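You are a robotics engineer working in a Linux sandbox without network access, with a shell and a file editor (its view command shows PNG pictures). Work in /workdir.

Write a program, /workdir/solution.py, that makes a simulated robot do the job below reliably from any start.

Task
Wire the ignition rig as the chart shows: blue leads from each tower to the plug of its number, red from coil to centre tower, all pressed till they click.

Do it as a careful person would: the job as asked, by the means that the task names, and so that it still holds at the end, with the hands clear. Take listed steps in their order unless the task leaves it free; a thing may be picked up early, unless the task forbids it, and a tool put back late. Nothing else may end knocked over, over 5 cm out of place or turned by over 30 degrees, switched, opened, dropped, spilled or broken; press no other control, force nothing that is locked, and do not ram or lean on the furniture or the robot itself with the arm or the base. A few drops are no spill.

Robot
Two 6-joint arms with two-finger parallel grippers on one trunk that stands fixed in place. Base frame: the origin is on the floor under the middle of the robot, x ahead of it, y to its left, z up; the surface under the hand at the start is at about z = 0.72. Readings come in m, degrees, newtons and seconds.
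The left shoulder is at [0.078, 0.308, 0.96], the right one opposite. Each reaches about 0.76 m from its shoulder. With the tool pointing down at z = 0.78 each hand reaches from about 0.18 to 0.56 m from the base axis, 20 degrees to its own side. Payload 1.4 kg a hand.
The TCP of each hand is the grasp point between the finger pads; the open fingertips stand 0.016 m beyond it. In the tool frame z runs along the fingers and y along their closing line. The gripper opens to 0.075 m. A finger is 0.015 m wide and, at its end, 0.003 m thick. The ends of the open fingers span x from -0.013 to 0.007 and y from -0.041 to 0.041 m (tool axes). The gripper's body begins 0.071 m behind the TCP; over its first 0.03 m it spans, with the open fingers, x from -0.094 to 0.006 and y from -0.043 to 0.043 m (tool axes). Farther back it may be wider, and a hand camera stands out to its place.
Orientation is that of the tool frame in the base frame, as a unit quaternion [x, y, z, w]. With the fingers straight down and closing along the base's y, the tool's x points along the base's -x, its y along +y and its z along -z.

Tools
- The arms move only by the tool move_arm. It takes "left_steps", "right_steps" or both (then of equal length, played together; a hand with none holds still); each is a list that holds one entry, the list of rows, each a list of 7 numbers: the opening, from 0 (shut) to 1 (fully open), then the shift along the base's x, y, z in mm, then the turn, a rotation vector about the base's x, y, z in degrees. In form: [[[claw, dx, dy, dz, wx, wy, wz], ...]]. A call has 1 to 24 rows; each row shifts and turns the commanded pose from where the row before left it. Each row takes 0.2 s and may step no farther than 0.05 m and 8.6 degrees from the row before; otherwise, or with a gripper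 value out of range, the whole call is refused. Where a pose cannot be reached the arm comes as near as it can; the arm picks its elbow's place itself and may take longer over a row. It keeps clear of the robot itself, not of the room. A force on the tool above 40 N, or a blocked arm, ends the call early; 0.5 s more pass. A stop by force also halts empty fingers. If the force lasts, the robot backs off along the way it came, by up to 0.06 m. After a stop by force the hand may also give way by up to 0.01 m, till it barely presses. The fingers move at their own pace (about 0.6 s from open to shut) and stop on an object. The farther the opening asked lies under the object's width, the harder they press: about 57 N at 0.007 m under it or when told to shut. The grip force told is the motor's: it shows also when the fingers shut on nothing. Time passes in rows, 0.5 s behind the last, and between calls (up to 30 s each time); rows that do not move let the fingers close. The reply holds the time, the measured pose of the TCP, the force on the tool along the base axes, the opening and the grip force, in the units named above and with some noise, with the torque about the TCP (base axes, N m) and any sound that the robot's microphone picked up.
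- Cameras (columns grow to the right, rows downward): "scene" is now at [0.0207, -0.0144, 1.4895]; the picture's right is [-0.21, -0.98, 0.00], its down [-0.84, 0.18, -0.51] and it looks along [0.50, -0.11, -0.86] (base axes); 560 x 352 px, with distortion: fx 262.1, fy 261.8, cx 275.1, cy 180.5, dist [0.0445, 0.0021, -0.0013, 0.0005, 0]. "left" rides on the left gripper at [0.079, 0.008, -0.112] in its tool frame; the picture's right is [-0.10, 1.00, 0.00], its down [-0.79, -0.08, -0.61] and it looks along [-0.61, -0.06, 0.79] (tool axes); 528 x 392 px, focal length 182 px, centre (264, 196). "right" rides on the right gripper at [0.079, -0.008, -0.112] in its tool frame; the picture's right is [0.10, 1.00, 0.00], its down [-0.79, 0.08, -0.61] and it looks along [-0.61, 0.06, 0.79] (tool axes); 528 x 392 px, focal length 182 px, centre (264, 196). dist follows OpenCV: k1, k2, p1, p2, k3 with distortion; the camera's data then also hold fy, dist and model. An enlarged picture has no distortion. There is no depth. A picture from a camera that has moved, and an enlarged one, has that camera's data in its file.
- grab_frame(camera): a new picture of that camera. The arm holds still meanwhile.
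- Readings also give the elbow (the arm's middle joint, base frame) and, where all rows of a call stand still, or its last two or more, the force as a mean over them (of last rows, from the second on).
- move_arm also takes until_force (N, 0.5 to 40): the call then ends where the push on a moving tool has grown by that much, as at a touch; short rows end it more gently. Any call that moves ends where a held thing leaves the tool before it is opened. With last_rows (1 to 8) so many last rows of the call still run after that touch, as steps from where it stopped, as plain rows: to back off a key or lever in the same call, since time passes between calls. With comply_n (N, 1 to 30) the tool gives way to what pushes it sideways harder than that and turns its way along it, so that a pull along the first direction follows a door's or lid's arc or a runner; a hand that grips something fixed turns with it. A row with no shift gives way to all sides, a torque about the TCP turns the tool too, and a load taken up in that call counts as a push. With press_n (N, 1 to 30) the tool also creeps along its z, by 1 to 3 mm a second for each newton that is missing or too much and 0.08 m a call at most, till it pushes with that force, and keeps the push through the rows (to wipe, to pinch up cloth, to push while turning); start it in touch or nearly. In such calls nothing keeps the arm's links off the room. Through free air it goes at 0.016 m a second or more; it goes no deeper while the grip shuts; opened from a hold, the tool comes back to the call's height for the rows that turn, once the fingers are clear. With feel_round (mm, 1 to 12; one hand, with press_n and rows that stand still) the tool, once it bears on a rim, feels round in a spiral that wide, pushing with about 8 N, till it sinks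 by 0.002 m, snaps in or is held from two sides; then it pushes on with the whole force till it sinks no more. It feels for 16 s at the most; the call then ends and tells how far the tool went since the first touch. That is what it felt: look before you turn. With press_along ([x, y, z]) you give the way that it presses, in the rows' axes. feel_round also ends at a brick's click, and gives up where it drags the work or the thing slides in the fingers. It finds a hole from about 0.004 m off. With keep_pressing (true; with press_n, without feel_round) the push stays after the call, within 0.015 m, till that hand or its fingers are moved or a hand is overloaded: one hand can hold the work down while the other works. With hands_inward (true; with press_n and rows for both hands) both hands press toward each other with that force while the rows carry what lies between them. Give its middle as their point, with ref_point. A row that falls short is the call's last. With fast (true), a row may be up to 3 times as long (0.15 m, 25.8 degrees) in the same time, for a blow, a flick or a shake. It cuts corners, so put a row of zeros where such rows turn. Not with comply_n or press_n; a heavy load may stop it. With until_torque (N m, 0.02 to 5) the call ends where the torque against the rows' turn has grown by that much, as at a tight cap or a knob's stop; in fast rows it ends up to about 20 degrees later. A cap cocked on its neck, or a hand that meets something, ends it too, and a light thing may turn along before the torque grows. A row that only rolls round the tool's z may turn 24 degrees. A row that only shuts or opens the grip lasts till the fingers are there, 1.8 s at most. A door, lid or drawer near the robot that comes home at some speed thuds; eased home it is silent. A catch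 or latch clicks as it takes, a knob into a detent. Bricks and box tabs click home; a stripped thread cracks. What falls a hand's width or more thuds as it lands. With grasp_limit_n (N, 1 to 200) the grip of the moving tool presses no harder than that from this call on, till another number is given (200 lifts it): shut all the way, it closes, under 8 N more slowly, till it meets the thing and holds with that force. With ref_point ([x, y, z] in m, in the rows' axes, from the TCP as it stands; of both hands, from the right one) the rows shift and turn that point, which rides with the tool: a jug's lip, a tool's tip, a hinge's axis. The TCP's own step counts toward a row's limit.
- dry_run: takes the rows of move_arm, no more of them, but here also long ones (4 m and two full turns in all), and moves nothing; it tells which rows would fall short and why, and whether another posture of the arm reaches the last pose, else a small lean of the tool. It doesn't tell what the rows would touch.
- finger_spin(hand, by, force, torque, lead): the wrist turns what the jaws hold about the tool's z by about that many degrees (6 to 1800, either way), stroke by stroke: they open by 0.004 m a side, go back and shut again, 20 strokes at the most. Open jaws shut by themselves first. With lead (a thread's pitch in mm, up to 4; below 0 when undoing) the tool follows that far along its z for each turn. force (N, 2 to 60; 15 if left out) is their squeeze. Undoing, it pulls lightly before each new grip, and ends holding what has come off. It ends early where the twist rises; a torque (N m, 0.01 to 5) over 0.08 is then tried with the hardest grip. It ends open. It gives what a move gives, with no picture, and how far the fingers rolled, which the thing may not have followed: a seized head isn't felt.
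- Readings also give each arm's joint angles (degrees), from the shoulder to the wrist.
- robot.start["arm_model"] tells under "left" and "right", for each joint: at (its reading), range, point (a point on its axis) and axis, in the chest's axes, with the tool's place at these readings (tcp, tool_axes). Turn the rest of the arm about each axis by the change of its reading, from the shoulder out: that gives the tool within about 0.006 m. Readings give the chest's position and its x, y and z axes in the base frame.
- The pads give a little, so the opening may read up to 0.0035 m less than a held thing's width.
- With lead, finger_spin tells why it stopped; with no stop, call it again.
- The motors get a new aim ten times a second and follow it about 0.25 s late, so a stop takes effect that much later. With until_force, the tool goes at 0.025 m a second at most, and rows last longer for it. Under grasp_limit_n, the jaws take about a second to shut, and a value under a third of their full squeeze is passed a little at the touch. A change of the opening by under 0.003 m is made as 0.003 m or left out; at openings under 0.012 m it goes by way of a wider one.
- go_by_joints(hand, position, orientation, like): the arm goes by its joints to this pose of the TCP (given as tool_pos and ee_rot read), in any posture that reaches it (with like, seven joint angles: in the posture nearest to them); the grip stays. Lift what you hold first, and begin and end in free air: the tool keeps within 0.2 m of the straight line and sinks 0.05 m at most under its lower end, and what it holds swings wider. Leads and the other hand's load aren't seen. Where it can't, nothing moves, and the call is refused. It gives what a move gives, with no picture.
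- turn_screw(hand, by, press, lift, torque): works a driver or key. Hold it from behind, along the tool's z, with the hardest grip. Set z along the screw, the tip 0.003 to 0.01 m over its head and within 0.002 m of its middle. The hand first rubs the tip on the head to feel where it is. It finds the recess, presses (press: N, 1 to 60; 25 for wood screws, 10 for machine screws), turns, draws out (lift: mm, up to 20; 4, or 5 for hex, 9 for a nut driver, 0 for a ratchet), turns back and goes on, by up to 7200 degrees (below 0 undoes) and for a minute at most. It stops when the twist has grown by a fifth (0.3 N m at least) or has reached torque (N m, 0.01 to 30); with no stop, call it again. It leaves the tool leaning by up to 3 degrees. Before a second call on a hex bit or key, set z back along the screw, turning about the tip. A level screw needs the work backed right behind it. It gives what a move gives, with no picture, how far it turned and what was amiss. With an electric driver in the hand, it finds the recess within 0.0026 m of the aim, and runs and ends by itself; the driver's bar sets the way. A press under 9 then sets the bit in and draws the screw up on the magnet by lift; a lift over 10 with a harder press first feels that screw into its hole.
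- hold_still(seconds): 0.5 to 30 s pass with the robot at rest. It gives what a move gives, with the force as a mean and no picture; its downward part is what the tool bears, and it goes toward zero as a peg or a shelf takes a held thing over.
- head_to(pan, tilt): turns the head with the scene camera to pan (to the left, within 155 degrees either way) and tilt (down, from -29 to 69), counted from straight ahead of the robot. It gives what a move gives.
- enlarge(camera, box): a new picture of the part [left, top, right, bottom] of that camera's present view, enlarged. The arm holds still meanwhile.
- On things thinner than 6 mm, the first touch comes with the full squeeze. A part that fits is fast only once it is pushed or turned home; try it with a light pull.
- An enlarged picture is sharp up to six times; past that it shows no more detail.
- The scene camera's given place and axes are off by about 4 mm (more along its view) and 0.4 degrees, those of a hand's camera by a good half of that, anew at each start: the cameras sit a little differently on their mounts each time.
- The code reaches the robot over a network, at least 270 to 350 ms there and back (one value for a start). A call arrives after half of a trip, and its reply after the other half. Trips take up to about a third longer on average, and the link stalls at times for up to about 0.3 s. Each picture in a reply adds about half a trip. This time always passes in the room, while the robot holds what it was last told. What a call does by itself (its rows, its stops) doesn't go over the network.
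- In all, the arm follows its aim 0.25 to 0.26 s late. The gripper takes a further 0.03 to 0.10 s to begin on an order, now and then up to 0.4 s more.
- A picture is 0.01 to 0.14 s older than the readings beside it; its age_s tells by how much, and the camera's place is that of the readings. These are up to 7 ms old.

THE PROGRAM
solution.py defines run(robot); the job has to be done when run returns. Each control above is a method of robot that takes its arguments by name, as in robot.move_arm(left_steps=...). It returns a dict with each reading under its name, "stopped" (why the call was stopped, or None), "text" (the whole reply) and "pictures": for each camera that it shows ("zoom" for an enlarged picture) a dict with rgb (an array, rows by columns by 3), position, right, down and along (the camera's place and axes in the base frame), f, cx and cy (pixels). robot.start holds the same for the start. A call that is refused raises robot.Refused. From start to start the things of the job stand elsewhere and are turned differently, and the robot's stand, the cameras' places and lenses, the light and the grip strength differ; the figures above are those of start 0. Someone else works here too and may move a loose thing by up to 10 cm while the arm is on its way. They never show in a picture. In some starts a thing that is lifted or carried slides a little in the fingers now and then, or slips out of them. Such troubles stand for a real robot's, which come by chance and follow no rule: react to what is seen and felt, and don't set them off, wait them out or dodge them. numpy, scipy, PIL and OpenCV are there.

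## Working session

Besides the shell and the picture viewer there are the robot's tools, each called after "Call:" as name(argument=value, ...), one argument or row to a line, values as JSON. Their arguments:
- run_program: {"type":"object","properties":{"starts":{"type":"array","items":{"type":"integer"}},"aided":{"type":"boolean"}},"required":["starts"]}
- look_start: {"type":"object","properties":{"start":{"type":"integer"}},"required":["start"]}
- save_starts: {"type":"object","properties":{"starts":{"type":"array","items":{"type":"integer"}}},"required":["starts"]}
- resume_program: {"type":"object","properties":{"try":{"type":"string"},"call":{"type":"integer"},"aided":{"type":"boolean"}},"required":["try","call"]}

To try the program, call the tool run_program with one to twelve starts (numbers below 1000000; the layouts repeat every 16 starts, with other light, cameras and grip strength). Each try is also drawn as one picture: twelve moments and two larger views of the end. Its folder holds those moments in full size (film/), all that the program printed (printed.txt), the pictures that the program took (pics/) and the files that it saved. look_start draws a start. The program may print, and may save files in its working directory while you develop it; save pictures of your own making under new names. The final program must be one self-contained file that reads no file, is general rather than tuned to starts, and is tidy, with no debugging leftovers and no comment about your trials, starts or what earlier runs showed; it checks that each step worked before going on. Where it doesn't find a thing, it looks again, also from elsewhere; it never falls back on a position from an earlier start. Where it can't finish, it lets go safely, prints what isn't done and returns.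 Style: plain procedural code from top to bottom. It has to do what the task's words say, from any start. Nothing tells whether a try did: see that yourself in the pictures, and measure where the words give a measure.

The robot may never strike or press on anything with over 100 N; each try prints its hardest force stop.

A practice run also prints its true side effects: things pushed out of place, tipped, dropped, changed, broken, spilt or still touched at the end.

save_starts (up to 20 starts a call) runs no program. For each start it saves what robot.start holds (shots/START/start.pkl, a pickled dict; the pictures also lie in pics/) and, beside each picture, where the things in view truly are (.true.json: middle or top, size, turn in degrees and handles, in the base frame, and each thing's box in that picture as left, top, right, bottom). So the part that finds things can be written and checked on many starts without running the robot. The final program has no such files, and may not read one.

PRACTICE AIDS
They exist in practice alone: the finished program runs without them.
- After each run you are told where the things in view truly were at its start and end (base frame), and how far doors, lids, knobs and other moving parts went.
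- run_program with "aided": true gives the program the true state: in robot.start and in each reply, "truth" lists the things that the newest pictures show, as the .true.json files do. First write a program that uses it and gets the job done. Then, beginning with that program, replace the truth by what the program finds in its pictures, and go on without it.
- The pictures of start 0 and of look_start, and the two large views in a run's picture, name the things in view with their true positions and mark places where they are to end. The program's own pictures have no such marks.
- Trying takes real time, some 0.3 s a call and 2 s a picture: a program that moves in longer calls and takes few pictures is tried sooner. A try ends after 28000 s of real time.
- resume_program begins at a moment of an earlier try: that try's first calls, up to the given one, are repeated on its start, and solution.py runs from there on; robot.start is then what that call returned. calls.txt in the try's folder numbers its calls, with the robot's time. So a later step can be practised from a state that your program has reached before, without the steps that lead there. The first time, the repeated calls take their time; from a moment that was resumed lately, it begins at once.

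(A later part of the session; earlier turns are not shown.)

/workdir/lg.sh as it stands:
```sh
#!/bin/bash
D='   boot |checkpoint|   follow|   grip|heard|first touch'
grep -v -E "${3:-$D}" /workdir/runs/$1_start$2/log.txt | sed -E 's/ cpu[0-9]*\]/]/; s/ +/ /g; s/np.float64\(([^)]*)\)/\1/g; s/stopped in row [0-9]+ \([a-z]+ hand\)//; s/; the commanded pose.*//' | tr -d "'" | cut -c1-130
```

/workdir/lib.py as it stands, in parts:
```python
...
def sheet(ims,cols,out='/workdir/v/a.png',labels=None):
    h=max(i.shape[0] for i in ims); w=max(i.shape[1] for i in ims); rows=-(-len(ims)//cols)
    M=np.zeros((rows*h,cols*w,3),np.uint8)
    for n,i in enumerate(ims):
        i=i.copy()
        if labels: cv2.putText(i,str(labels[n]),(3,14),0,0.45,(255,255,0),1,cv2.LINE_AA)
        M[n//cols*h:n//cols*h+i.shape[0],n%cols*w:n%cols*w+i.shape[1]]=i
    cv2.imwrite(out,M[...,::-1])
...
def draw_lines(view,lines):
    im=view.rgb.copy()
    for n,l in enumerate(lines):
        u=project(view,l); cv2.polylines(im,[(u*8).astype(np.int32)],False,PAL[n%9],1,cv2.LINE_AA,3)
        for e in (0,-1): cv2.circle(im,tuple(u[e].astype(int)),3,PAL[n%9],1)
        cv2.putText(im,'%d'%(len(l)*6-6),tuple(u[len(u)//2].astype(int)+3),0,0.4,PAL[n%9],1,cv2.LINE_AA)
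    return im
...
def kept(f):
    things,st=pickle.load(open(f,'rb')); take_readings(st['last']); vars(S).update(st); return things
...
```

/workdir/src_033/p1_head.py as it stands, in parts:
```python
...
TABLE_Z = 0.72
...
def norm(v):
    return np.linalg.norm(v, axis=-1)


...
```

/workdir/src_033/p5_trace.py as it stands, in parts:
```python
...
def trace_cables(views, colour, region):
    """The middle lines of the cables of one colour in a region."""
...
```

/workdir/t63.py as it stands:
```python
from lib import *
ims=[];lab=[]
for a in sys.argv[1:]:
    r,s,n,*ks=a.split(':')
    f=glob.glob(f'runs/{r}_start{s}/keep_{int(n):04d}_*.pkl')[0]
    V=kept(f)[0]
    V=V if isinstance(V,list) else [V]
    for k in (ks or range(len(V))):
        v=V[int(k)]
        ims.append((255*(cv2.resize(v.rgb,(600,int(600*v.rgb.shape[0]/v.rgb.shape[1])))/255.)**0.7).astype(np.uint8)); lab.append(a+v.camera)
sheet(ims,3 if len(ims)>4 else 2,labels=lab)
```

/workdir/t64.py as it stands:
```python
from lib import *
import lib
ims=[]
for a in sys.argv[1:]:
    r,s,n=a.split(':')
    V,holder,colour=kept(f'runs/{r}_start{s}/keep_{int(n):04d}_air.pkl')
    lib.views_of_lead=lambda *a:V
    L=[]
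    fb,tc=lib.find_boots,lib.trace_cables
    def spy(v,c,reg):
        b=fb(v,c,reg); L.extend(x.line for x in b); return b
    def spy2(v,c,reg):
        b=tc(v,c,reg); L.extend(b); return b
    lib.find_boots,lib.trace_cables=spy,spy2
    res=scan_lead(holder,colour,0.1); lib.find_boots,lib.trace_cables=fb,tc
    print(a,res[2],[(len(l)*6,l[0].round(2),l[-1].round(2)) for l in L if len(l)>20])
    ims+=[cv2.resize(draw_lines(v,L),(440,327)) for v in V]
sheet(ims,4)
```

View /workdir/v/a.png

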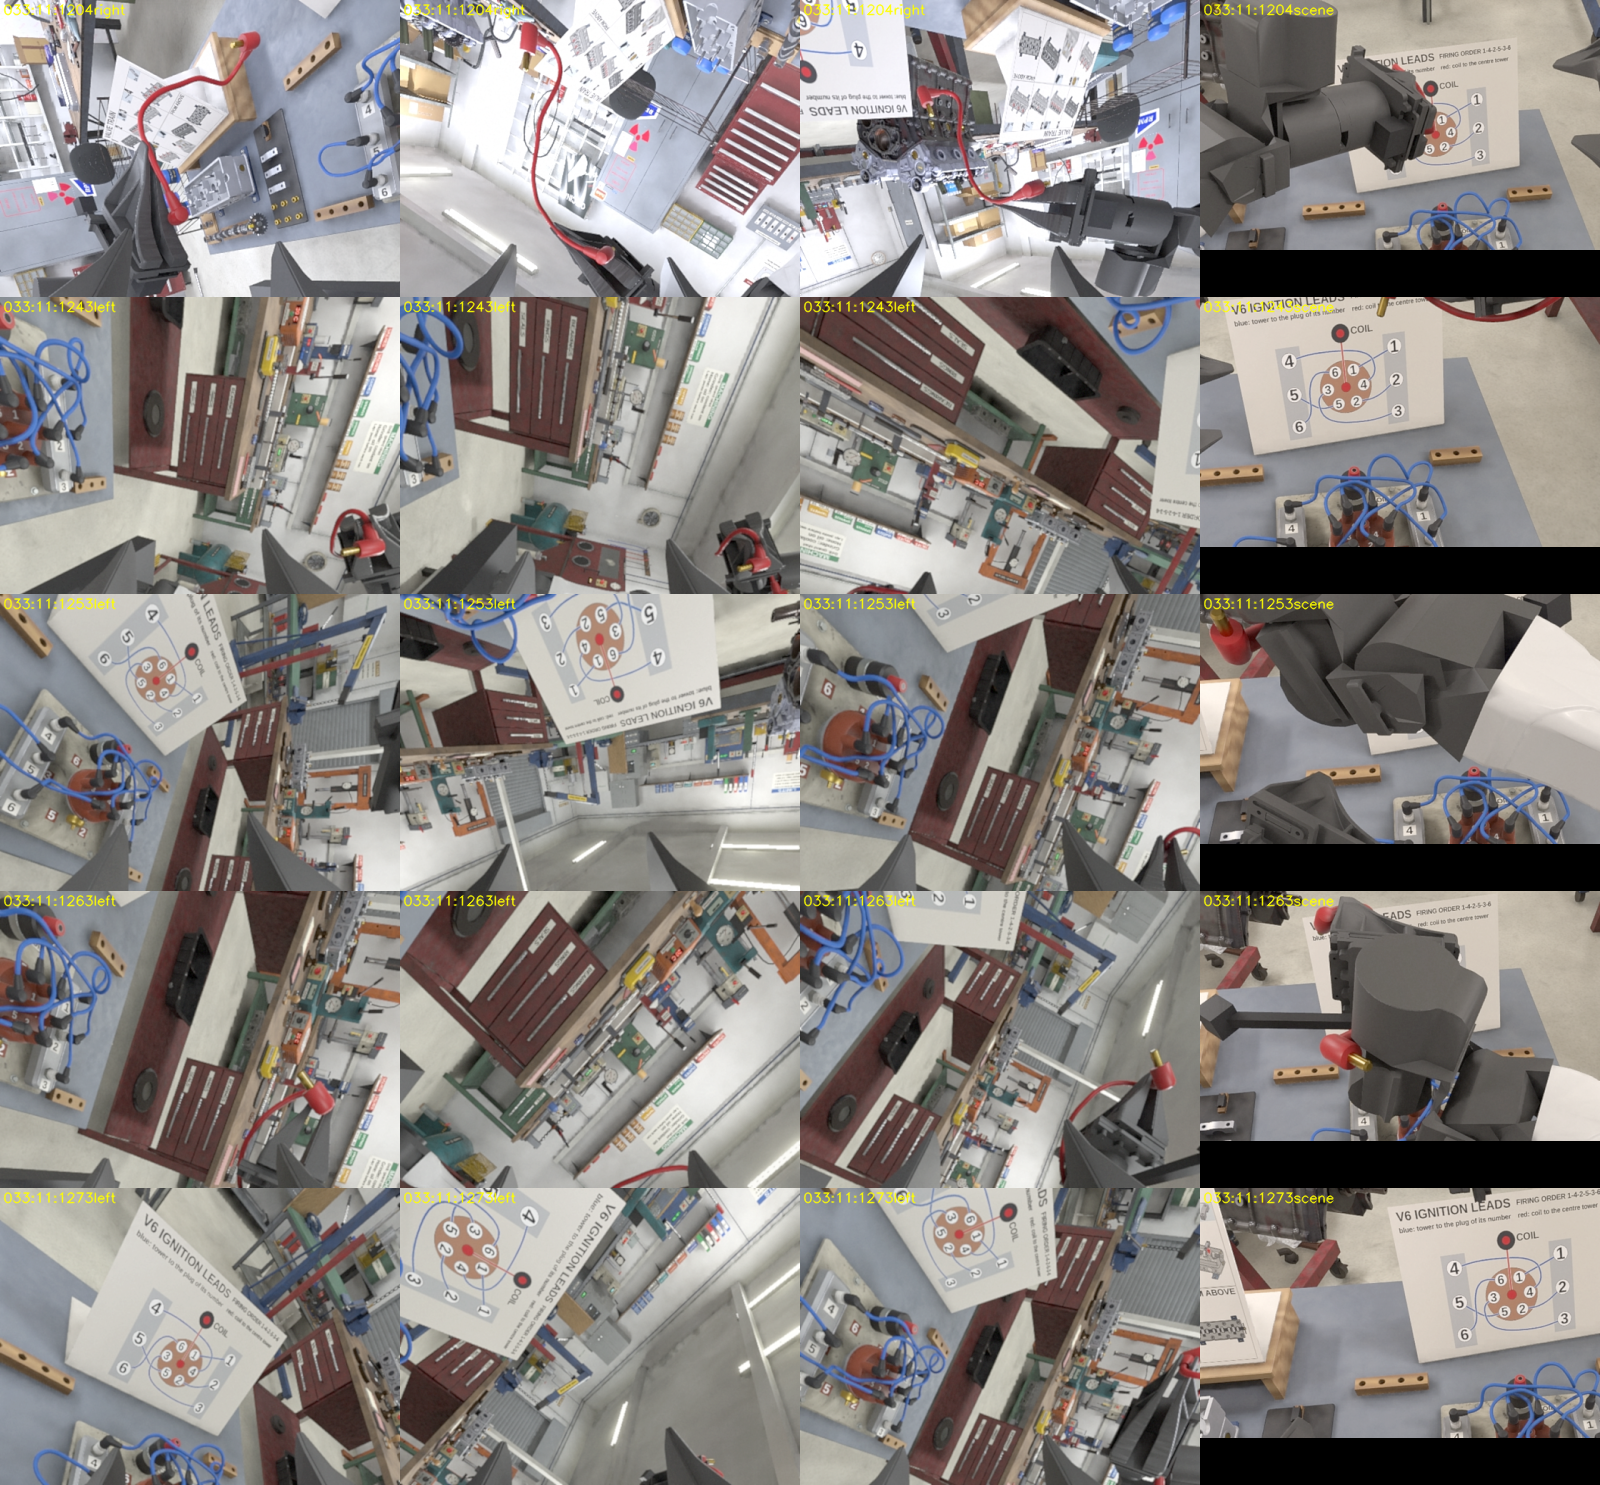

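```bash
cd /workdir && for s in 3 12 15; do echo == $s; ./lg.sh 033 $s | awk '/JOB \(coil/{f=1} f' | grep -v 'in the way' | cut -c1-110 | head -42; done
```

```text
== 3
[1334 2621s] JOB (coil, centre tower)
[1346 2653s] options [(r, 0.0)]
[1360 2680s] pick [0.1101 0.2799 0.7249] (left, red)
[1371 2715s] scan [(0.6, 282)] [288] 
[1372 2715s] take cost 4.0 False [-40. 30.]
[1381 2748s] scan [(0.52, 96), (0.57, 54)] [102, 60, 36, 6, 114] 
[1382 2748s] take cost 3.5 False [60. 30.]
[1396 2784s] closed 0.0105
[1398 2784s] plan cost 1.6
[1400 2788s] way 294 0.005
[1403 2803s] take None
[1411 2820s] scan [(0.65, 252)] [258, 42, 36, 48] 
[1412 2820s] take cost 13.8 True [60. 0.]
[1421 2853s] scan [] [102] 
[1422 2853s] take cost inf
[1431 2880s] scan [(0.66, 276)] [282] 
[1432 2880s] take cost 9.7 False [-80. 30.]
[1437 2905s] TIME
== 12
[1255 2376s] JOB (coil, centre tower)
[1267 2405s] options [(r, 0.4)]
[1277 2421s] pick [0.2 0.28 0.7251] (left, red)
[1289 2457s] scan [(0.58, 306), (0.52, 36)] [294, 6, 6, 36] 
[1290 2457s] take cost 4.1 False [-80. 10.]
[1299 2489s] scan [(0.55, 306)] [312, 36, 54] 
[1300 2489s] take cost 2.1 False [-60. 0.]
[1320 2528s] closed 0.011
[1323 2528s] plan cost 2.0
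[1328 2545s] take None
[1335 2556s] scan [(0.53, 240)] [246, 24] 
[1336 2556s] take cost inf
[1345 2588s] scan [(0.54, 258)] [264, 6, 48, 72] 
[1346 2588s] take cost 4.9 True [-50. 30.]
[1347 2598s] way 391 0.007
[1349 2602s] way 599 0.026
[1349 2602s] way 599 0.026
[1349 2602s] way 599 0.026
[1349 2602s] way 599 0.02
[1349 2602s] way 599 0.016
[1352 2629s] scan [] [108, 150, 282, 18, 24, 30, 42] 
[1353 2629s] take cost inf
[1362 2653s] scan [(0.51, 216)] [222, 6] 
[1363 2653s] take cost inf
[1371 2675s] scan [(0.6, 276)] [282, 24, 12, 30, 42, 42, 48] 
[1372 2675s] take cost inf
[1381 2710s] scan [(0.62, 306)] [312, 36, 30] tangled
[1381 2710s] take tangled
[1383 2722s] lay down [0.06 0.29 0.76] 0.0 54.0
[1402 2771s] options [(r, 1.9)]
[1412 2786s] pick [0.14 0.28 0.725] (left, red)
[1421 2813s] scan [(0.62, 306), (0.59, 48)] [312, 6, 12, 18] 
[1422 2813s] take cost 0.2 False [ 0. 30.]
[1439 2845s] closed 0.0096
[1441 2845s] plan cost 0.4
[1446 2860s] take None
[1453 2872s] scan [(0.58, 72)] [78, 252, 96, 42, 48, 72] 
[1454 2872s] take cost 0.9 False [-40. 30.]
[1469 2902s] TIME
== 15
[1277 2454s] JOB (coil, centre tower)
[1289 2485s] options [(r, 0.0)]
[1299 2506s] pick [0.1101 0.2199 0.725 ] (left, red)
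[1309 2536s] scan [(0.67, 306), (0.52, 30)] [288, 6, 12] 
[1310 2536s] take cost 5.2 True [20. 10.]
[1319 2568s] scan [(0.6, 198)] [204, 90, 36] 
[1320 2568s] take cost 2.3 True [-20. 10.]
[1328 2592s] scan [(0.61, 102), (0.66, 306)] [108, 264, 18] 
[1329 2592s] take cost 0.2 False [-10. 20.]
[1351 2634s] closed 0.0106
[1353 2634s] plan cost 0.3
[1355 2638s] way 599 0.043
[1356 2648s] take None
[1363 2659s] scan [(0.68, 264)] [270] 
[1364 2659s] take cost 2.5 True [-50. 30.]
[1373 2683s] scan [(0.66, 306)] [312] tangled
[1373 2683s] take tangled
[1375 2698s] lay down [ 0.04 -0.23 0.76] 1.0 6.0
[1391 2735s] options []
[1391 2735s] pick [-0.0401 0.28 0.725 ] None
[1402 2758s] options []
[1402 2758s] pick [0.2 0.28 0.725] None
[1414 2782s] options []
[1414 2782s] pick [-0.04 -0.26 0.725] None
[1425 2806s] options []
[1425 2806s] pick [ 0.1999 -0.2601 0.725 ] None
[1436 2828s] options []
[1436 2828s] pick [0.0801 0.2799 0.725 ] None
[1448 2852s] options []
[1448 2852s] pick [ 0.08 -0.26 0.725] None
[1459 2877s] options []
[1459 2877s] pick [-0.0399 -0.1399 0.7251] None
[1470 2900s] options []
[1470 2900s] pick [-0.04 0.13 0.725] None
[1470 2900s] JOB FAILED
[1471 2906s] TIME
```

View /workdir/runs/033_start11/film.png

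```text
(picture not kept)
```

```bash
cd /workdir && cat src/p5_trace.py; cat > t67.py <<'E'
from lib import *
L={'red':[], 'blue':[]}
for f in sorted(glob.glob('runs/033_start*/keep_*_pick.pkl')):
    V,found,opt=kept(f)
    for k in found:
        L[k]+=[6*len(l)-6 for l in found[k] if len(l)>40]
for k in L: print(k,sorted(L[k]))
E
python3 t67.py
```

```text
# ---------------------------------------------------------------- seeing cables

CABLE_RADIUS = 0.003
CABLE_LENGTH = 0.3
STEP = 0.006
BENDS = np.array([(0.0, 0.0)] + [(bend, 2 * np.pi * k / count) for bend, count in ((0.11, 6), (0.24, 9), (0.42, 11), (0.65, 12), (0.9, 14))
                                 for k in range(count)])


def find_chart():
    """Place the chart by the line along which its pale board meets the bench."""
    xs, ys = np.arange(0.17, 0.42, 0.002), np.arange(-0.32, 0.32, 0.004)
    ground = carry(rig_pose(), np.stack(np.broadcast_arrays(xs, ys[:, None], TABLE_Z), -1).reshape(-1, 3))
    view = look("scene", ground[::40], 0.01)
    r, g, b = np.moveaxis(sample(view.rgb.astype(np.float32), project(view, ground)).reshape(len(ys), -1, 3) + 1, -1, 0)
    warmth = r / b / np.median((r / b)[:, :25])
    pale = ((warmth > 1.15) & (warmth < 1.7) & (g > np.median(g[:, :25]))).astype(float)
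    edge = ndimage.correlate1d(pale, np.r_[[-1.0] * 5, [0.5] * 10] / 5, 1, origin=-2)
    feet = np.c_[xs[edge.argmax(1)], ys][edge.max(1) > 0.75]
    best = feet[:0]
    for yaw in np.arange(-0.4, 0.4, 0.01):
        ahead = feet @ [np.cos(yaw), np.sin(yaw)]
        for level in ahead[::6]:
            on_line = feet[np.abs(ahead - level) < 0.004]
            if len(on_line) > len(best):
                best = on_line
    if len(best) >= 35:
        slope, x = np.polyfit(best[:, 1], best[:, 0], 1)
        y = (best[0, 1] + best[-1, 1]) / 2
        S.chart = (x + slope * y, y, -np.arctan(slope), max(0.22, 0.44 - (best[-1, 1] - y)))


def ridge(view, colour):
    """Distance in pixels to the edge of the cable's colour, positive inside it; and where things may hide it."""
    mask = (colours(view)[colour] > 0.5).astype(np.uint8)
    within = cv2.distanceTransform(mask, cv2.DIST_L2, 5)
    distance = cv2.GaussianBlur(np.clip(within - cv2.distanceTransform(1 - mask, cv2.DIST_L2, 5), -60, 60), (0, 0), 0.6)
    widest = view.scale * (0.011 if colour == "blue" else 0.007)
    blob = cv2.distanceTransform((within < widest).astype(np.uint8), cv2.DIST_L2, 5) < widest + 2
    hidden = (colours(view)["dark"] > 1.3) | (colours(view)["red" if colour == "blue" else "blue"] > 0.5)
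    return np.dstack([distance, blob | (hidden & (mask == 0))]).astype(np.float32)


def cable_score(views, ridges, points):
    """How well the pictures agree that the points lie on the middle of a cable (at most 1)."""
    total = 0.0
    for view, image in zip(views, ridges):
        got = sample(image, project(view, points), np.nan)
        value = np.clip(got[..., 0] * depth(view, points) / view.f / CABLE_RADIUS + 0.15, -1.3, 1)
        total = total + np.nan_to_num(value * (1 - got[..., 1]) - 0.1 * got[..., 1], nan=-0.1)
    return total / len(views)


def crest_pixels(image, most):
    """Pixels on the middle of the cables in a picture."""
    distance = image[..., 0] * (1 - image[..., 1])
    pixels = np.argwhere((distance > 0.8) & (distance >= cv2.dilate(distance, np.ones((3, 3))) - 0.2))[:, ::-1]
    return pixels[::len(pixels) // most + 1]


def align_views(views):
    """Shift each picture's camera a little, so that all agree on the cables that the first one shows."""
    heights = TABLE_Z + CABLE_RADIUS + np.arange(0, 0.04, 0.0015)
    ridges = [np.maximum(ridge(view, "blue"), ridge(view, "red")) * np.float32([1, 0]) for view in views]
    points = np.stack([at_height(views[0], crest_pixels(ridges[0], 250), z) for z in heights], 1)
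    if len(points) < 20:
        return
    grid = np.array([(x, y, 0) for x in range(-7, 8) for y in range(-7, 8) if x * x + y * y < 55]) * 0.0013
    scores = [cable_score([view], [image], points - grid[:, None, None]).clip(-0.3) for view, image in zip(views[1:], ridges[1:])]
    chosen = np.zeros((len(scores),) + points.shape[:2])
    raised = 0.25 * np.minimum((heights - heights[0]) / 0.006, 1)
    shifts = {}
    for _ in range(3):
        for k in np.argsort([view.slack for view in views[1:]]):
            fit = (scores[k] + chosen.sum(0) - chosen[k] - raised).max(2).mean(1)
            shifts[k] = (fit - 0.012 * (norm(grid) / views[k + 1].slack) ** 2).argmax()
            chosen[k] = scores[k][shifts[k]]
    for k, index in shifts.items():
        views[k + 1].T = shifted(views[k + 1].T, grid[index])


def follow(views, ridges, start, directions):
    """Follow a cable from a point by a beam search. Gives the points of its middle line."""
    paths = np.tile(start, (len(directions), 1, 1))
    fan = heading(BENDS[:, 1]) * np.sin(BENDS[:, :1]) + np.cos(BENDS[:, :1]) * UP
    aloft = bench_distance(start[None])[0] > 0.04  # there no other cables mislead, so sharp hooks are believed
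    bending = 1.3 * BENDS[:, 0] ** 2 / (1 + 2.0 * aloft * BENDS[:, 0] ** 2)
    gains, best, line = np.zeros(len(paths)), 0.0, paths[0]
    for step in range(int(CABLE_LENGTH / STEP) + 1):
        ways = fan @ np.swapaxes(frame(directions, np.roll(directions, 1, 1) * [1, -2, 3] + 0.01, start)[:, :3, :3], 1, 2)
        ahead = paths[:, -1:] + STEP * ways
        gain = gains[:, None] + cable_score(views, ridges, ahead) - 0.25 - bending - 150 * np.maximum(TABLE_Z + 0.001 - ahead[..., 2], 0)
        order = np.argsort(-gain, None)[:900]
        ahead, ways, gain, parents = ahead.reshape(-1, 3)[order], ways.reshape(-1, 3)[order], gain.ravel()[order], order // len(BENDS)
        if step > 2:
            gain = gain - 250 * np.maximum(0.009 - norm(paths[parents, :-2] - ahead[:, None]).min(1), 0)
        order = np.argsort(-gain)
        cells = np.floor(ahead[order] / 0.0016) @ [1, 1e3, 1e6] + np.floor(ways[order] / 0.35) @ [1e9, 1e10, 1e11]
        kept = order[np.sort(np.unique(cells, return_index=True)[1])[:130]]
        paths, directions, gains = np.concatenate([paths[parents[kept]], ahead[kept, None]], 1), ways[kept], gain[kept]
        if gains[0] > best:
            best, line = gains[0], paths[0]
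        if gains[0] < best - 2.0:
            break
    return line.copy()


def explain(views, ridges, points, radius=CABLE_RADIUS + 0.001):
    """Mark the points of a traced cable in the pictures as something that may hide other cables."""
    for view, image in zip(views, ridges):
        known = np.zeros(image.shape[:2], np.uint8)
        for point in points:
            if depth(view, point) > 0.03:
                centre = tuple(int(16 * u) for u in project(view, point).clip(-999, 999))
                cv2.circle(known, centre, int(16 * radius * view.f / depth(view, point)), 1, -1, shift=4)
        image[..., 1] = np.maximum(image[..., 1], known * (image[..., 0] > -1))


def loose_pixels(view, colour, known):
    """The pixels on the middle of cables of a colour, other than the cables whose points are known."""
    image = ridge(view, colour)
    explain([view], [image], known, 0.009)
    return crest_pixels(image, 2000)


def trace_cables(views, colour, region):
    """The middle lines of the cables of one colour in a region."""
    ridges = [ridge(view, colour) for view in views]
    points = np.vstack([view.T[:3, 3] + rays(view, crest_pixels(image, 300))[:, None] * np.arange(0.12, 1.1, 0.002)[:, None]
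                        for view, image in zip(views[:3], ridges)])
    if not len(points):
        return []
    possible = region(points)
    score = np.full(possible.shape, -1.0)
    score[possible] = cable_score(views, ridges, points[possible])
    seeds = points[np.arange(len(points)), score.argmax(1)][score.max(1) > 0.4]
    seeds = seeds[bench_distance(seeds) > np.where(seeds[:, 2] > 0.75, 0.001, -0.003)]
    lines = []
    for _ in range(30):
        score = cable_score(views, ridges, seeds)
        if not len(seeds) or score.max() < 0.4:
            break
        support = np.exp(-(norm(seeds[:, None] - seeds) / 0.03) ** 2) @ (score > 0.4)
        seed = seeds[(score * np.minimum(support, 12)).argmax()]
        line = follow(views, ridges, seed, spread_directions(30))
        for _ in range(2):
            if len(line) > 4:
                line = follow(views, ridges, line[-1], unit(line[-3:-2] - line[-1]))
        seeds = seeds[norm(seeds - seed) > 0.008]
        if len(line) >= 6 and np.median(bench_distance(line)) > -0.002:
            line[1:-1] = (line[:-2] + 2 * line[1:-1] + line[2:]) / 4
            lines.append(line)
            explain(views, ridges, denser(line))
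    return lines


def trace_from_boot(views, ridges, B):
    """The cable that leaves a boot's tail."""
    return follow(views, ridges, carry(B, TAIL_END), SIGHTS[SIGHTS @ B[:3, 0] < -0.8])


def find_boots(views, colour, region):
    """The boots in a region, each with the cable that leaves it. The pictures are shifted to agree on them."""
    turns = (frame(spread_directions(130), np.array([0.3, 0.5, 0.8]), np.zeros(3))[:, None, :3, :3]
             @ turn(2, np.radians(np.arange(0, 360, 20)))).reshape(-1, 3, 3)
    ridges = [ridge(view, colour) for view in views]

    def fitted(start):
        B, shares, shifts = fit_boot(views, colour, start, np.array([0.003] * 3 + [0.2, 0.2, 0.3]))
        moved = [SimpleNamespace(**{**vars(view), "T": shifted(view.T, -shift)}) for view, shift in zip(views, shifts)]
        share = np.sort(shares)[-3:].mean()
        line = trace_from_boot(moved, ridges, B) if share > 0.35 else []
        return SimpleNamespace(pose=B, line=line, share=share, shifts=shifts * (shares > 0.4)[:, None], shares=shares,
                               spots=np.array([project(view, B[:3, 3]) / view.scale for view in moved]),
                               merit=share + 0.15 * min(len(line) / 10, 1))

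    boots = []
    for pin in find_pins(views, colour, region)[:8]:
        if any(norm(carry(boot.pose, PIN_MIDDLE) - pin) < 0.015 for boot in boots):
            continue
        fits = [fitted(start) for start in likely_boots(views, colour, pose(turns, pin - turns @ PIN_MIDDLE), 2)]
        boot = max(fits, key=lambda fit: fit.merit)
        if boot.share > 0.33 and boot.merit < 0.85:
            fits += [fitted(boot.pose @ pose(turn(2, roll), np.zeros(3))) for roll in np.radians([60, 120, 180, 240, 300])]
            boot = max(fits, key=lambda fit: fit.merit)
        say('   boot %.2f %d' % (boot.share, len(boot.line)))
        if boot.share > 0.45 and len(boot.line) > 5:
            boots = [other for other in boots if other.merit > boot.merit or not same_boot(boot, other)]
            if not any(same_boot(boot, other) for other in boots):
                boots.append(boot)
                for view, shift in zip(views, boot.shifts):
                    view.T = shifted(view.T, -shift / len(boots))
    return boots


def same_boot(a, b):
    """Whether two finds are one boot: they share a place, the cable that leaves them, or their outline in some picture."""
    apart = norm(a.pose[:3, 3] - b.pose[:3, 3])
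    shared = np.median(norm(a.line[4:14, None] - denser(b.line[:24])).min(1))
    alike = (norm(a.spots - b.spots) < 0.004) & (np.minimum(a.shares, b.shares) > 0.45)
    return apart < 0.012 or (apart < 0.04 and shared < 0.005) or alike.any()


def denser(line):
    at = np.arange(0, len(line) - 0.9, 0.25)
    return np.stack([np.interp(at, np.arange(len(line)), c) for c in line.T], -1)


def survey(hand, centre, half):
    """Pictures of a patch of the bench from the scene camera and from several places of a hand's camera."""
    corners = centre + np.array([[x, y, z] for x in (-1, 1) for y in (-1, 1) for z in (0, 1)]) * np.r_[half, 0.04]
    views = [look("scene", corners, 0.01)]
    register(views[0], 0.01, 6)
    options = viewing_poses(hand, centre, 0.27, 0.36)
    eyes = unit((forward(hand, options) @ mount(hand))[:, :3, 3] - centre)
    visited = [unit(views[0].T[:3, 3] - centre)]
    for _ in range(7):
        if len(views) == 5 or not len(options):
            break
        novelty = np.min([norm(eyes - eye) for eye in visited], 0).clip(max=0.6)
        k = (novelty + 0.6 * eyes[:, 2] - 0.1 * norm(options - joints(hand))).argmax()
        visited.append(eyes[k])
        if travel({hand: options[k]}):
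            views.append(look(hand, corners, 0.0))
            register(views[-1], 0.035, 5)
    align_views(views)
    return views
red [240, 240, 246, 246, 246, 258, 258, 258, 276, 276, 282, 282, 282, 288, 288, 294, 294, 294, 294, 294, 294, 294, 300, 300, 300, 300, 300, 300, 300, 306, 306, 306, 306, 306, 306, 306, 306, 306, 306, 306, 306]
blue [240, 240, 240, 240, 240, 246, 246, 246, 246, 246, 246, 252, 252, 252, 252, 252, 252, 252, 252, 252, 258, 258, 258, 258, 258, 258, 258, 258, 258, 258, 258, 258, 264, 264, 264, 264, 264, 264, 264, 264, 264, 264, 270, 270, 270, 270, 270, 270, 270, 270, 270, 270, 276, 276, 276, 276, 276, 276, 276, 276, 276, 276, 282, 282, 282, 282, 282, 282, 282, 282, 282, 282, 282, 282, 282, 282, 282, 282, 282, 282, 282, 282, 282, 282, 282, 282, 288, 288, 288, 288, 288, 288, 288, 288, 288, 288, 288, 288, 288, 288, 288, 288, 288, 288, 288, 288, 288, 288, 288, 288, 288, 288, 288, 288, 288, 288, 288, 288, 288, 288, 288, 288, 288, 288, 288, 288, 288, 288, 288, 288, 288, 294, 294, 294, 294, 294, 294, 294, 294, 294, 294, 294, 294, 294, 294, 294, 294, 294, 294, 294, 294, 294, 294, 294, 294, 294, 294, 294, 294, 294, 294, 294, 294, 294, 294, 294, 294, 294, 294, 294, 294, 294, 294, 294, 294, 300, 300, 300, 300, 300, 300, 300, 300, 300, 300, 300, 300, 300, 300, 300, 300, 300, 300, 300, 300, 300, 300, 300, 300, 300, 300, 300, 300, 306, 306, 306, 306, 306, 306, 306, 306, 306, 306, 306, 306, 306, 306, 306, 306, 306, 306, 306, 306, 306, 306, 306, 306, 306, 306, 306, 306, 306, 306, 306, 306, 306, 306, 306, 306, 306, 306, 306, 306, 306, 306, 306, 306, 306, 306, 306, 306, 306, 306, 306, 306]
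```

```bash
cd /workdir && cat > t68.py <<'E'
from lib import *
import lib
lib.CABLE_LENGTH=0.5
ims=[]
for f in sorted(glob.glob('runs/033_start*/keep_*_pick.pkl')):
    V,found,opt=kept(f)
    if any(len(l)>50 for l in found['red']):
        lines=trace_cables(V,'red',lambda p:(p[...,2]>TABLE_Z)&(p[...,2]<0.9)&(norm(p-found['red'][0].mean(0))<0.25))
        print(f,[6*len(l)-6 for l in lines], [6*len(l)-6 for l in trace_cables(V,'blue',lambda p:(p[...,2]>TABLE_Z)&(p[...,2]<0.9)&(norm(p-found['red'][0].mean(0))<0.25)) if len(l)>40])
        ims.append(cv2.resize(draw_lines(V[1],lines),(528,392)))
        if len(ims)==9: break
sheet(ims,3)
E
python3 t68.py
```

```text
runs/033_start1/keep_0260_pick.pkl [330, 42] [294, 312, 246]
runs/033_start12/keep_1267_pick.pkl [306] [270]
runs/033_start15/keep_0436_pick.pkl [300, 54] [288, 300]
runs/033_start15/keep_0605_pick.pkl [312] [252]
runs/033_start15/keep_1063_pick.pkl [300] []
runs/033_start15/keep_1091_pick.pkl [306] []
runs/033_start15/keep_1289_pick.pkl [318, 36] [426]
runs/033_start2/keep_0637_pick.pkl [306] [300, 270]
runs/033_start2/keep_1409_pick.pkl [306] []
```

View /workdir/v/a.png

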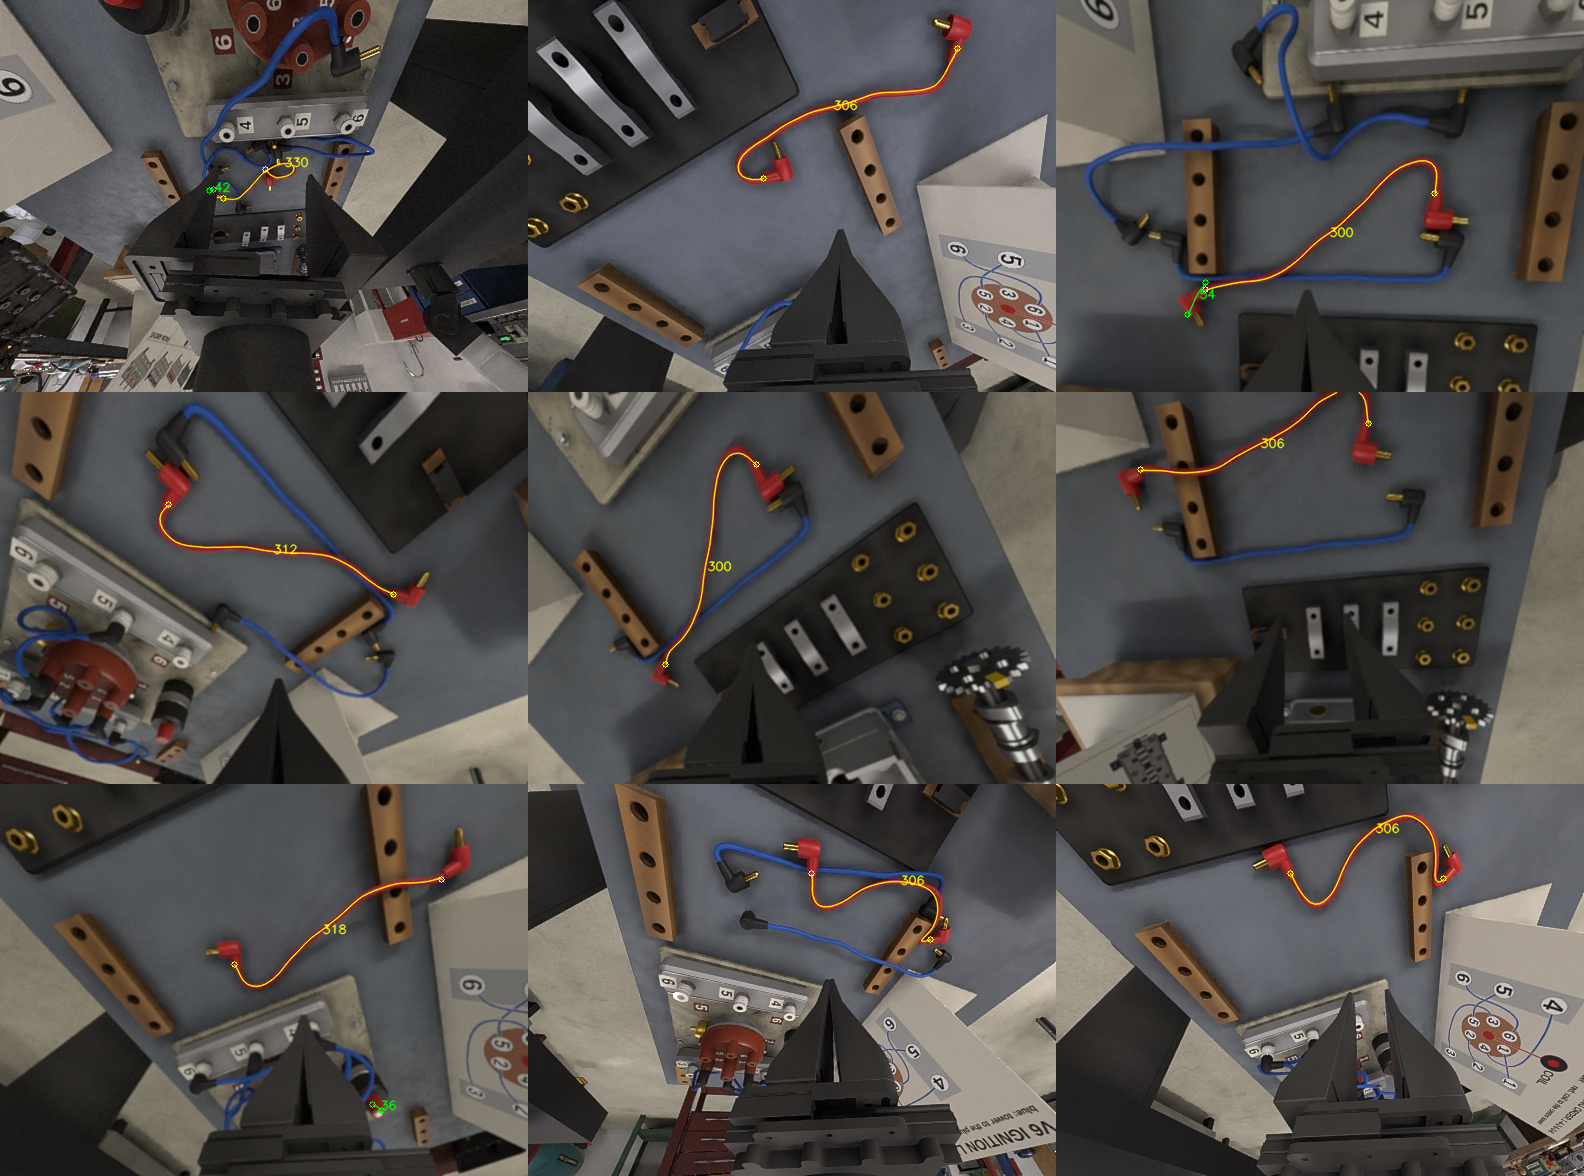

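```bash
cd /workdir && python3 t63.py 033:11:1243:0:3 033:11:1253:3 033:11:1263:3 033:11:1283:3 033:11:1292:3; ls runs/033_start11/film
```

```text
00_0s.png
01_43s.png
02_145s.png
03_250s.png
04_389s.png
05_759s.png
06_943s.png
07_1293s.png
08_1609s.png
09_1997s.png
10_2733s.png
11_2901s.png
```

View /workdir/v/a.png

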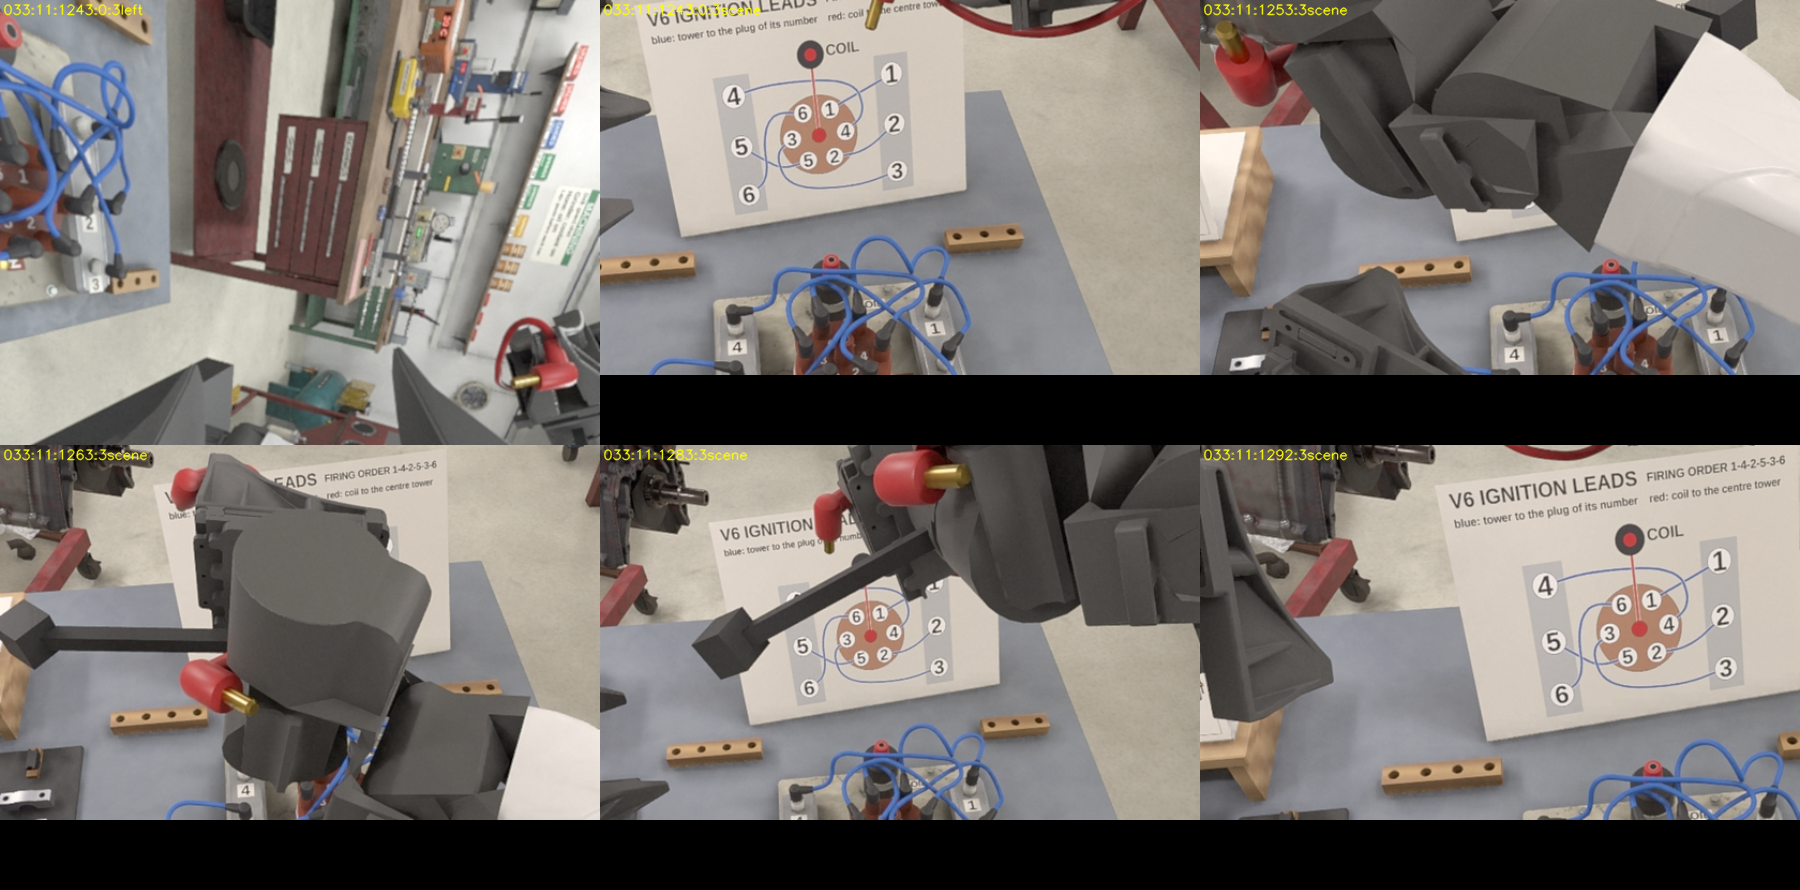

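```bash
cd /workdir && for s in 0 1 2 3 4 5 6 8 9 11 12 15; do ./lg.sh 033 $s | awk -v s=$s '/take None/{n++} /\] pick/{n=0} /regrip/{n=1} /JOB/{n=0} /scan.*tangled/{print s, (n?"HELD":"cable"), $0}'; done | cut -c1-150; cat > tm.py <<'E'
import sys,re,collections,glob
T=collections.Counter();N=collections.Counter()
for d in glob.glob(f'runs/{sys.argv[1]}_start*'):
    L=open(d+'/calls.txt').read().splitlines()
    if len(sys.argv)>2: print('\n'.join(L[300:330])); break
E
python3 tm.py 033 x | cut -c1-150; tail -1 runs/033_start11/log.txt;  tail -1 runs/033_start1/log.txt
```

```text
1 cable [161 401s] scan [(0.72, 306)] [270, 30, 288, 72] tangled
1 cable [200 496s] scan [(0.76, 306), (0.7, 300)] [312, 276, 84] tangled
1 cable [242 608s] scan [(0.7, 168), (0.76, 294), (0.8, 270)] [168, 276] tangled
1 cable [468 1030s] scan [(0.81, 300), (0.75, 306)] [294, 270] tangled
1 HELD [541 1192s] scan [(0.83, 264)] [258, 36] tangled
1 HELD [627 1394s] scan [(0.87, 294)] [216, 54] tangled
1 cable [1055 2244s] scan [(0.7, 306), (0.74, 42), (0.69, 294)] [300, 42, 102, 36, 66, 12] tangled
2 cable [76 189s] scan [(0.59, 300), (0.79, 288), (0.82, 306)] [306, 312, 186] tangled
2 cable [114 286s] scan [(0.56, 300), (0.75, 252), (0.81, 306)] [294, 180, 36] tangled
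2 cable [151 380s] scan [(0.79, 300), (0.48, 138)] [294, 12, 30, 204] tangled
3 cable [1108 2157s] scan [(0.64, 300), (0.79, 282)] [306, 180, 36, 36, 36] tangled
3 cable [1146 2263s] scan [(0.69, 306)] [312, 198, 6, 18, 72] tangled
4 cable [298 734s] scan [] [] tangled
4 HELD [1276 2861s] scan [(0.75, 306)] [312, 36, 48] tangled
5 cable [85 215s] scan [(0.9, 282), (0.63, 276), (0.81, 306)] [282, 282] tangled
5 cable [264 683s] scan [(0.83, 84), (0.83, 306)] [90, 174, 264, 192, 102, 6, 84, 222, 186, 78, 48, 6, 96] tangled
6 HELD [1118 2588s] scan [(0.8, 306)] [312] tangled
8 HELD [988 2112s] scan [(0.85, 306)] [312, 90] tangled
8 HELD [1209 2694s] scan [(0.74, 300)] [300, 48] tangled
9 HELD [1141 2392s] scan [(0.65, 300)] [306, 30, 162] tangled
11 HELD [1008 1883s] scan [(0.85, 306)] [312, 30] tangled
12 HELD [1381 2710s] scan [(0.62, 306)] [312, 36, 30] tangled
15 HELD [659 1332s] scan [(0.79, 306)] [312] tangled
15 HELD [1373 2683s] scan [(0.66, 306)] [312] tangled
301 739.8 s move_arm
302 744.9 s move_arm
303 748.8 s move_arm
304 749.2 s enlarge
305 752.6 s move_arm
306 752.9 s enlarge
307 755.7 s move_arm
308 756.0 s enlarge
309 756.5 s enlarge
310 765.8 s move_arm
311 768.1 s hold_still
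312 768.5 s enlarge
313 769.0 s enlarge
314 769.5 s enlarge
315 770.2 s enlarge
316 770.7 s enlarge
317 771.2 s enlarge
318 773.2 s move_arm
319 774.2 s move_arm
320 774.5 s enlarge
321 775.0 s enlarge
322 775.4 s enlarge
323 777.2 s move_arm
324 778.3 s move_arm
325 779.4 s move_arm
326 780.4 s move_arm
327 781.4 s move_arm
328 782.8 s move_arm
329 783.1 s enlarge
330 783.6 s enlarge
[1499 2901s cpu314] TIME
[1380 2902s cpu353] TIME
```

```bash
cd /workdir && python3 t64.py 033:1:541 033:1:627 033:6:1118 033:11:1008 033:15:659
```

```text
033:1:541 True [(270, array([ 0.41, -0.1 ,  0.99]), array([ 0.39, -0.09,  1.17])), (252, array([ 0.41, -0.11,  0.98]), array([ 0.38, -0.09,  1.17]))]
033:1:627 True [(300, array([0.44, 0.04, 1.19]), array([0.49, 0.16, 1.32])), (150, array([0.47, 0.03, 1.29]), array([0.43, 0.05, 1.19]))]
033:6:1118 True [(312, array([0.4 , 0.02, 1.05]), array([0.47, 0.09, 1.25])), (306, array([0.48, 0.1 , 1.25]), array([0.4 , 0.02, 1.05]))]
033:11:1008 True [(312, array([0.52, 0.06, 1.14]), array([ 0.48, -0.04,  1.28])), (312, array([ 0.48, -0.04,  1.28]), array([0.52, 0.05, 1.14]))]
033:15:659 True [(312, array([ 0.49, -0.04,  1.01]), array([ 0.48, -0.16,  1.25])), (312, array([ 0.48, -0.16,  1.25]), array([ 0.49, -0.04,  1.01]))]
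```

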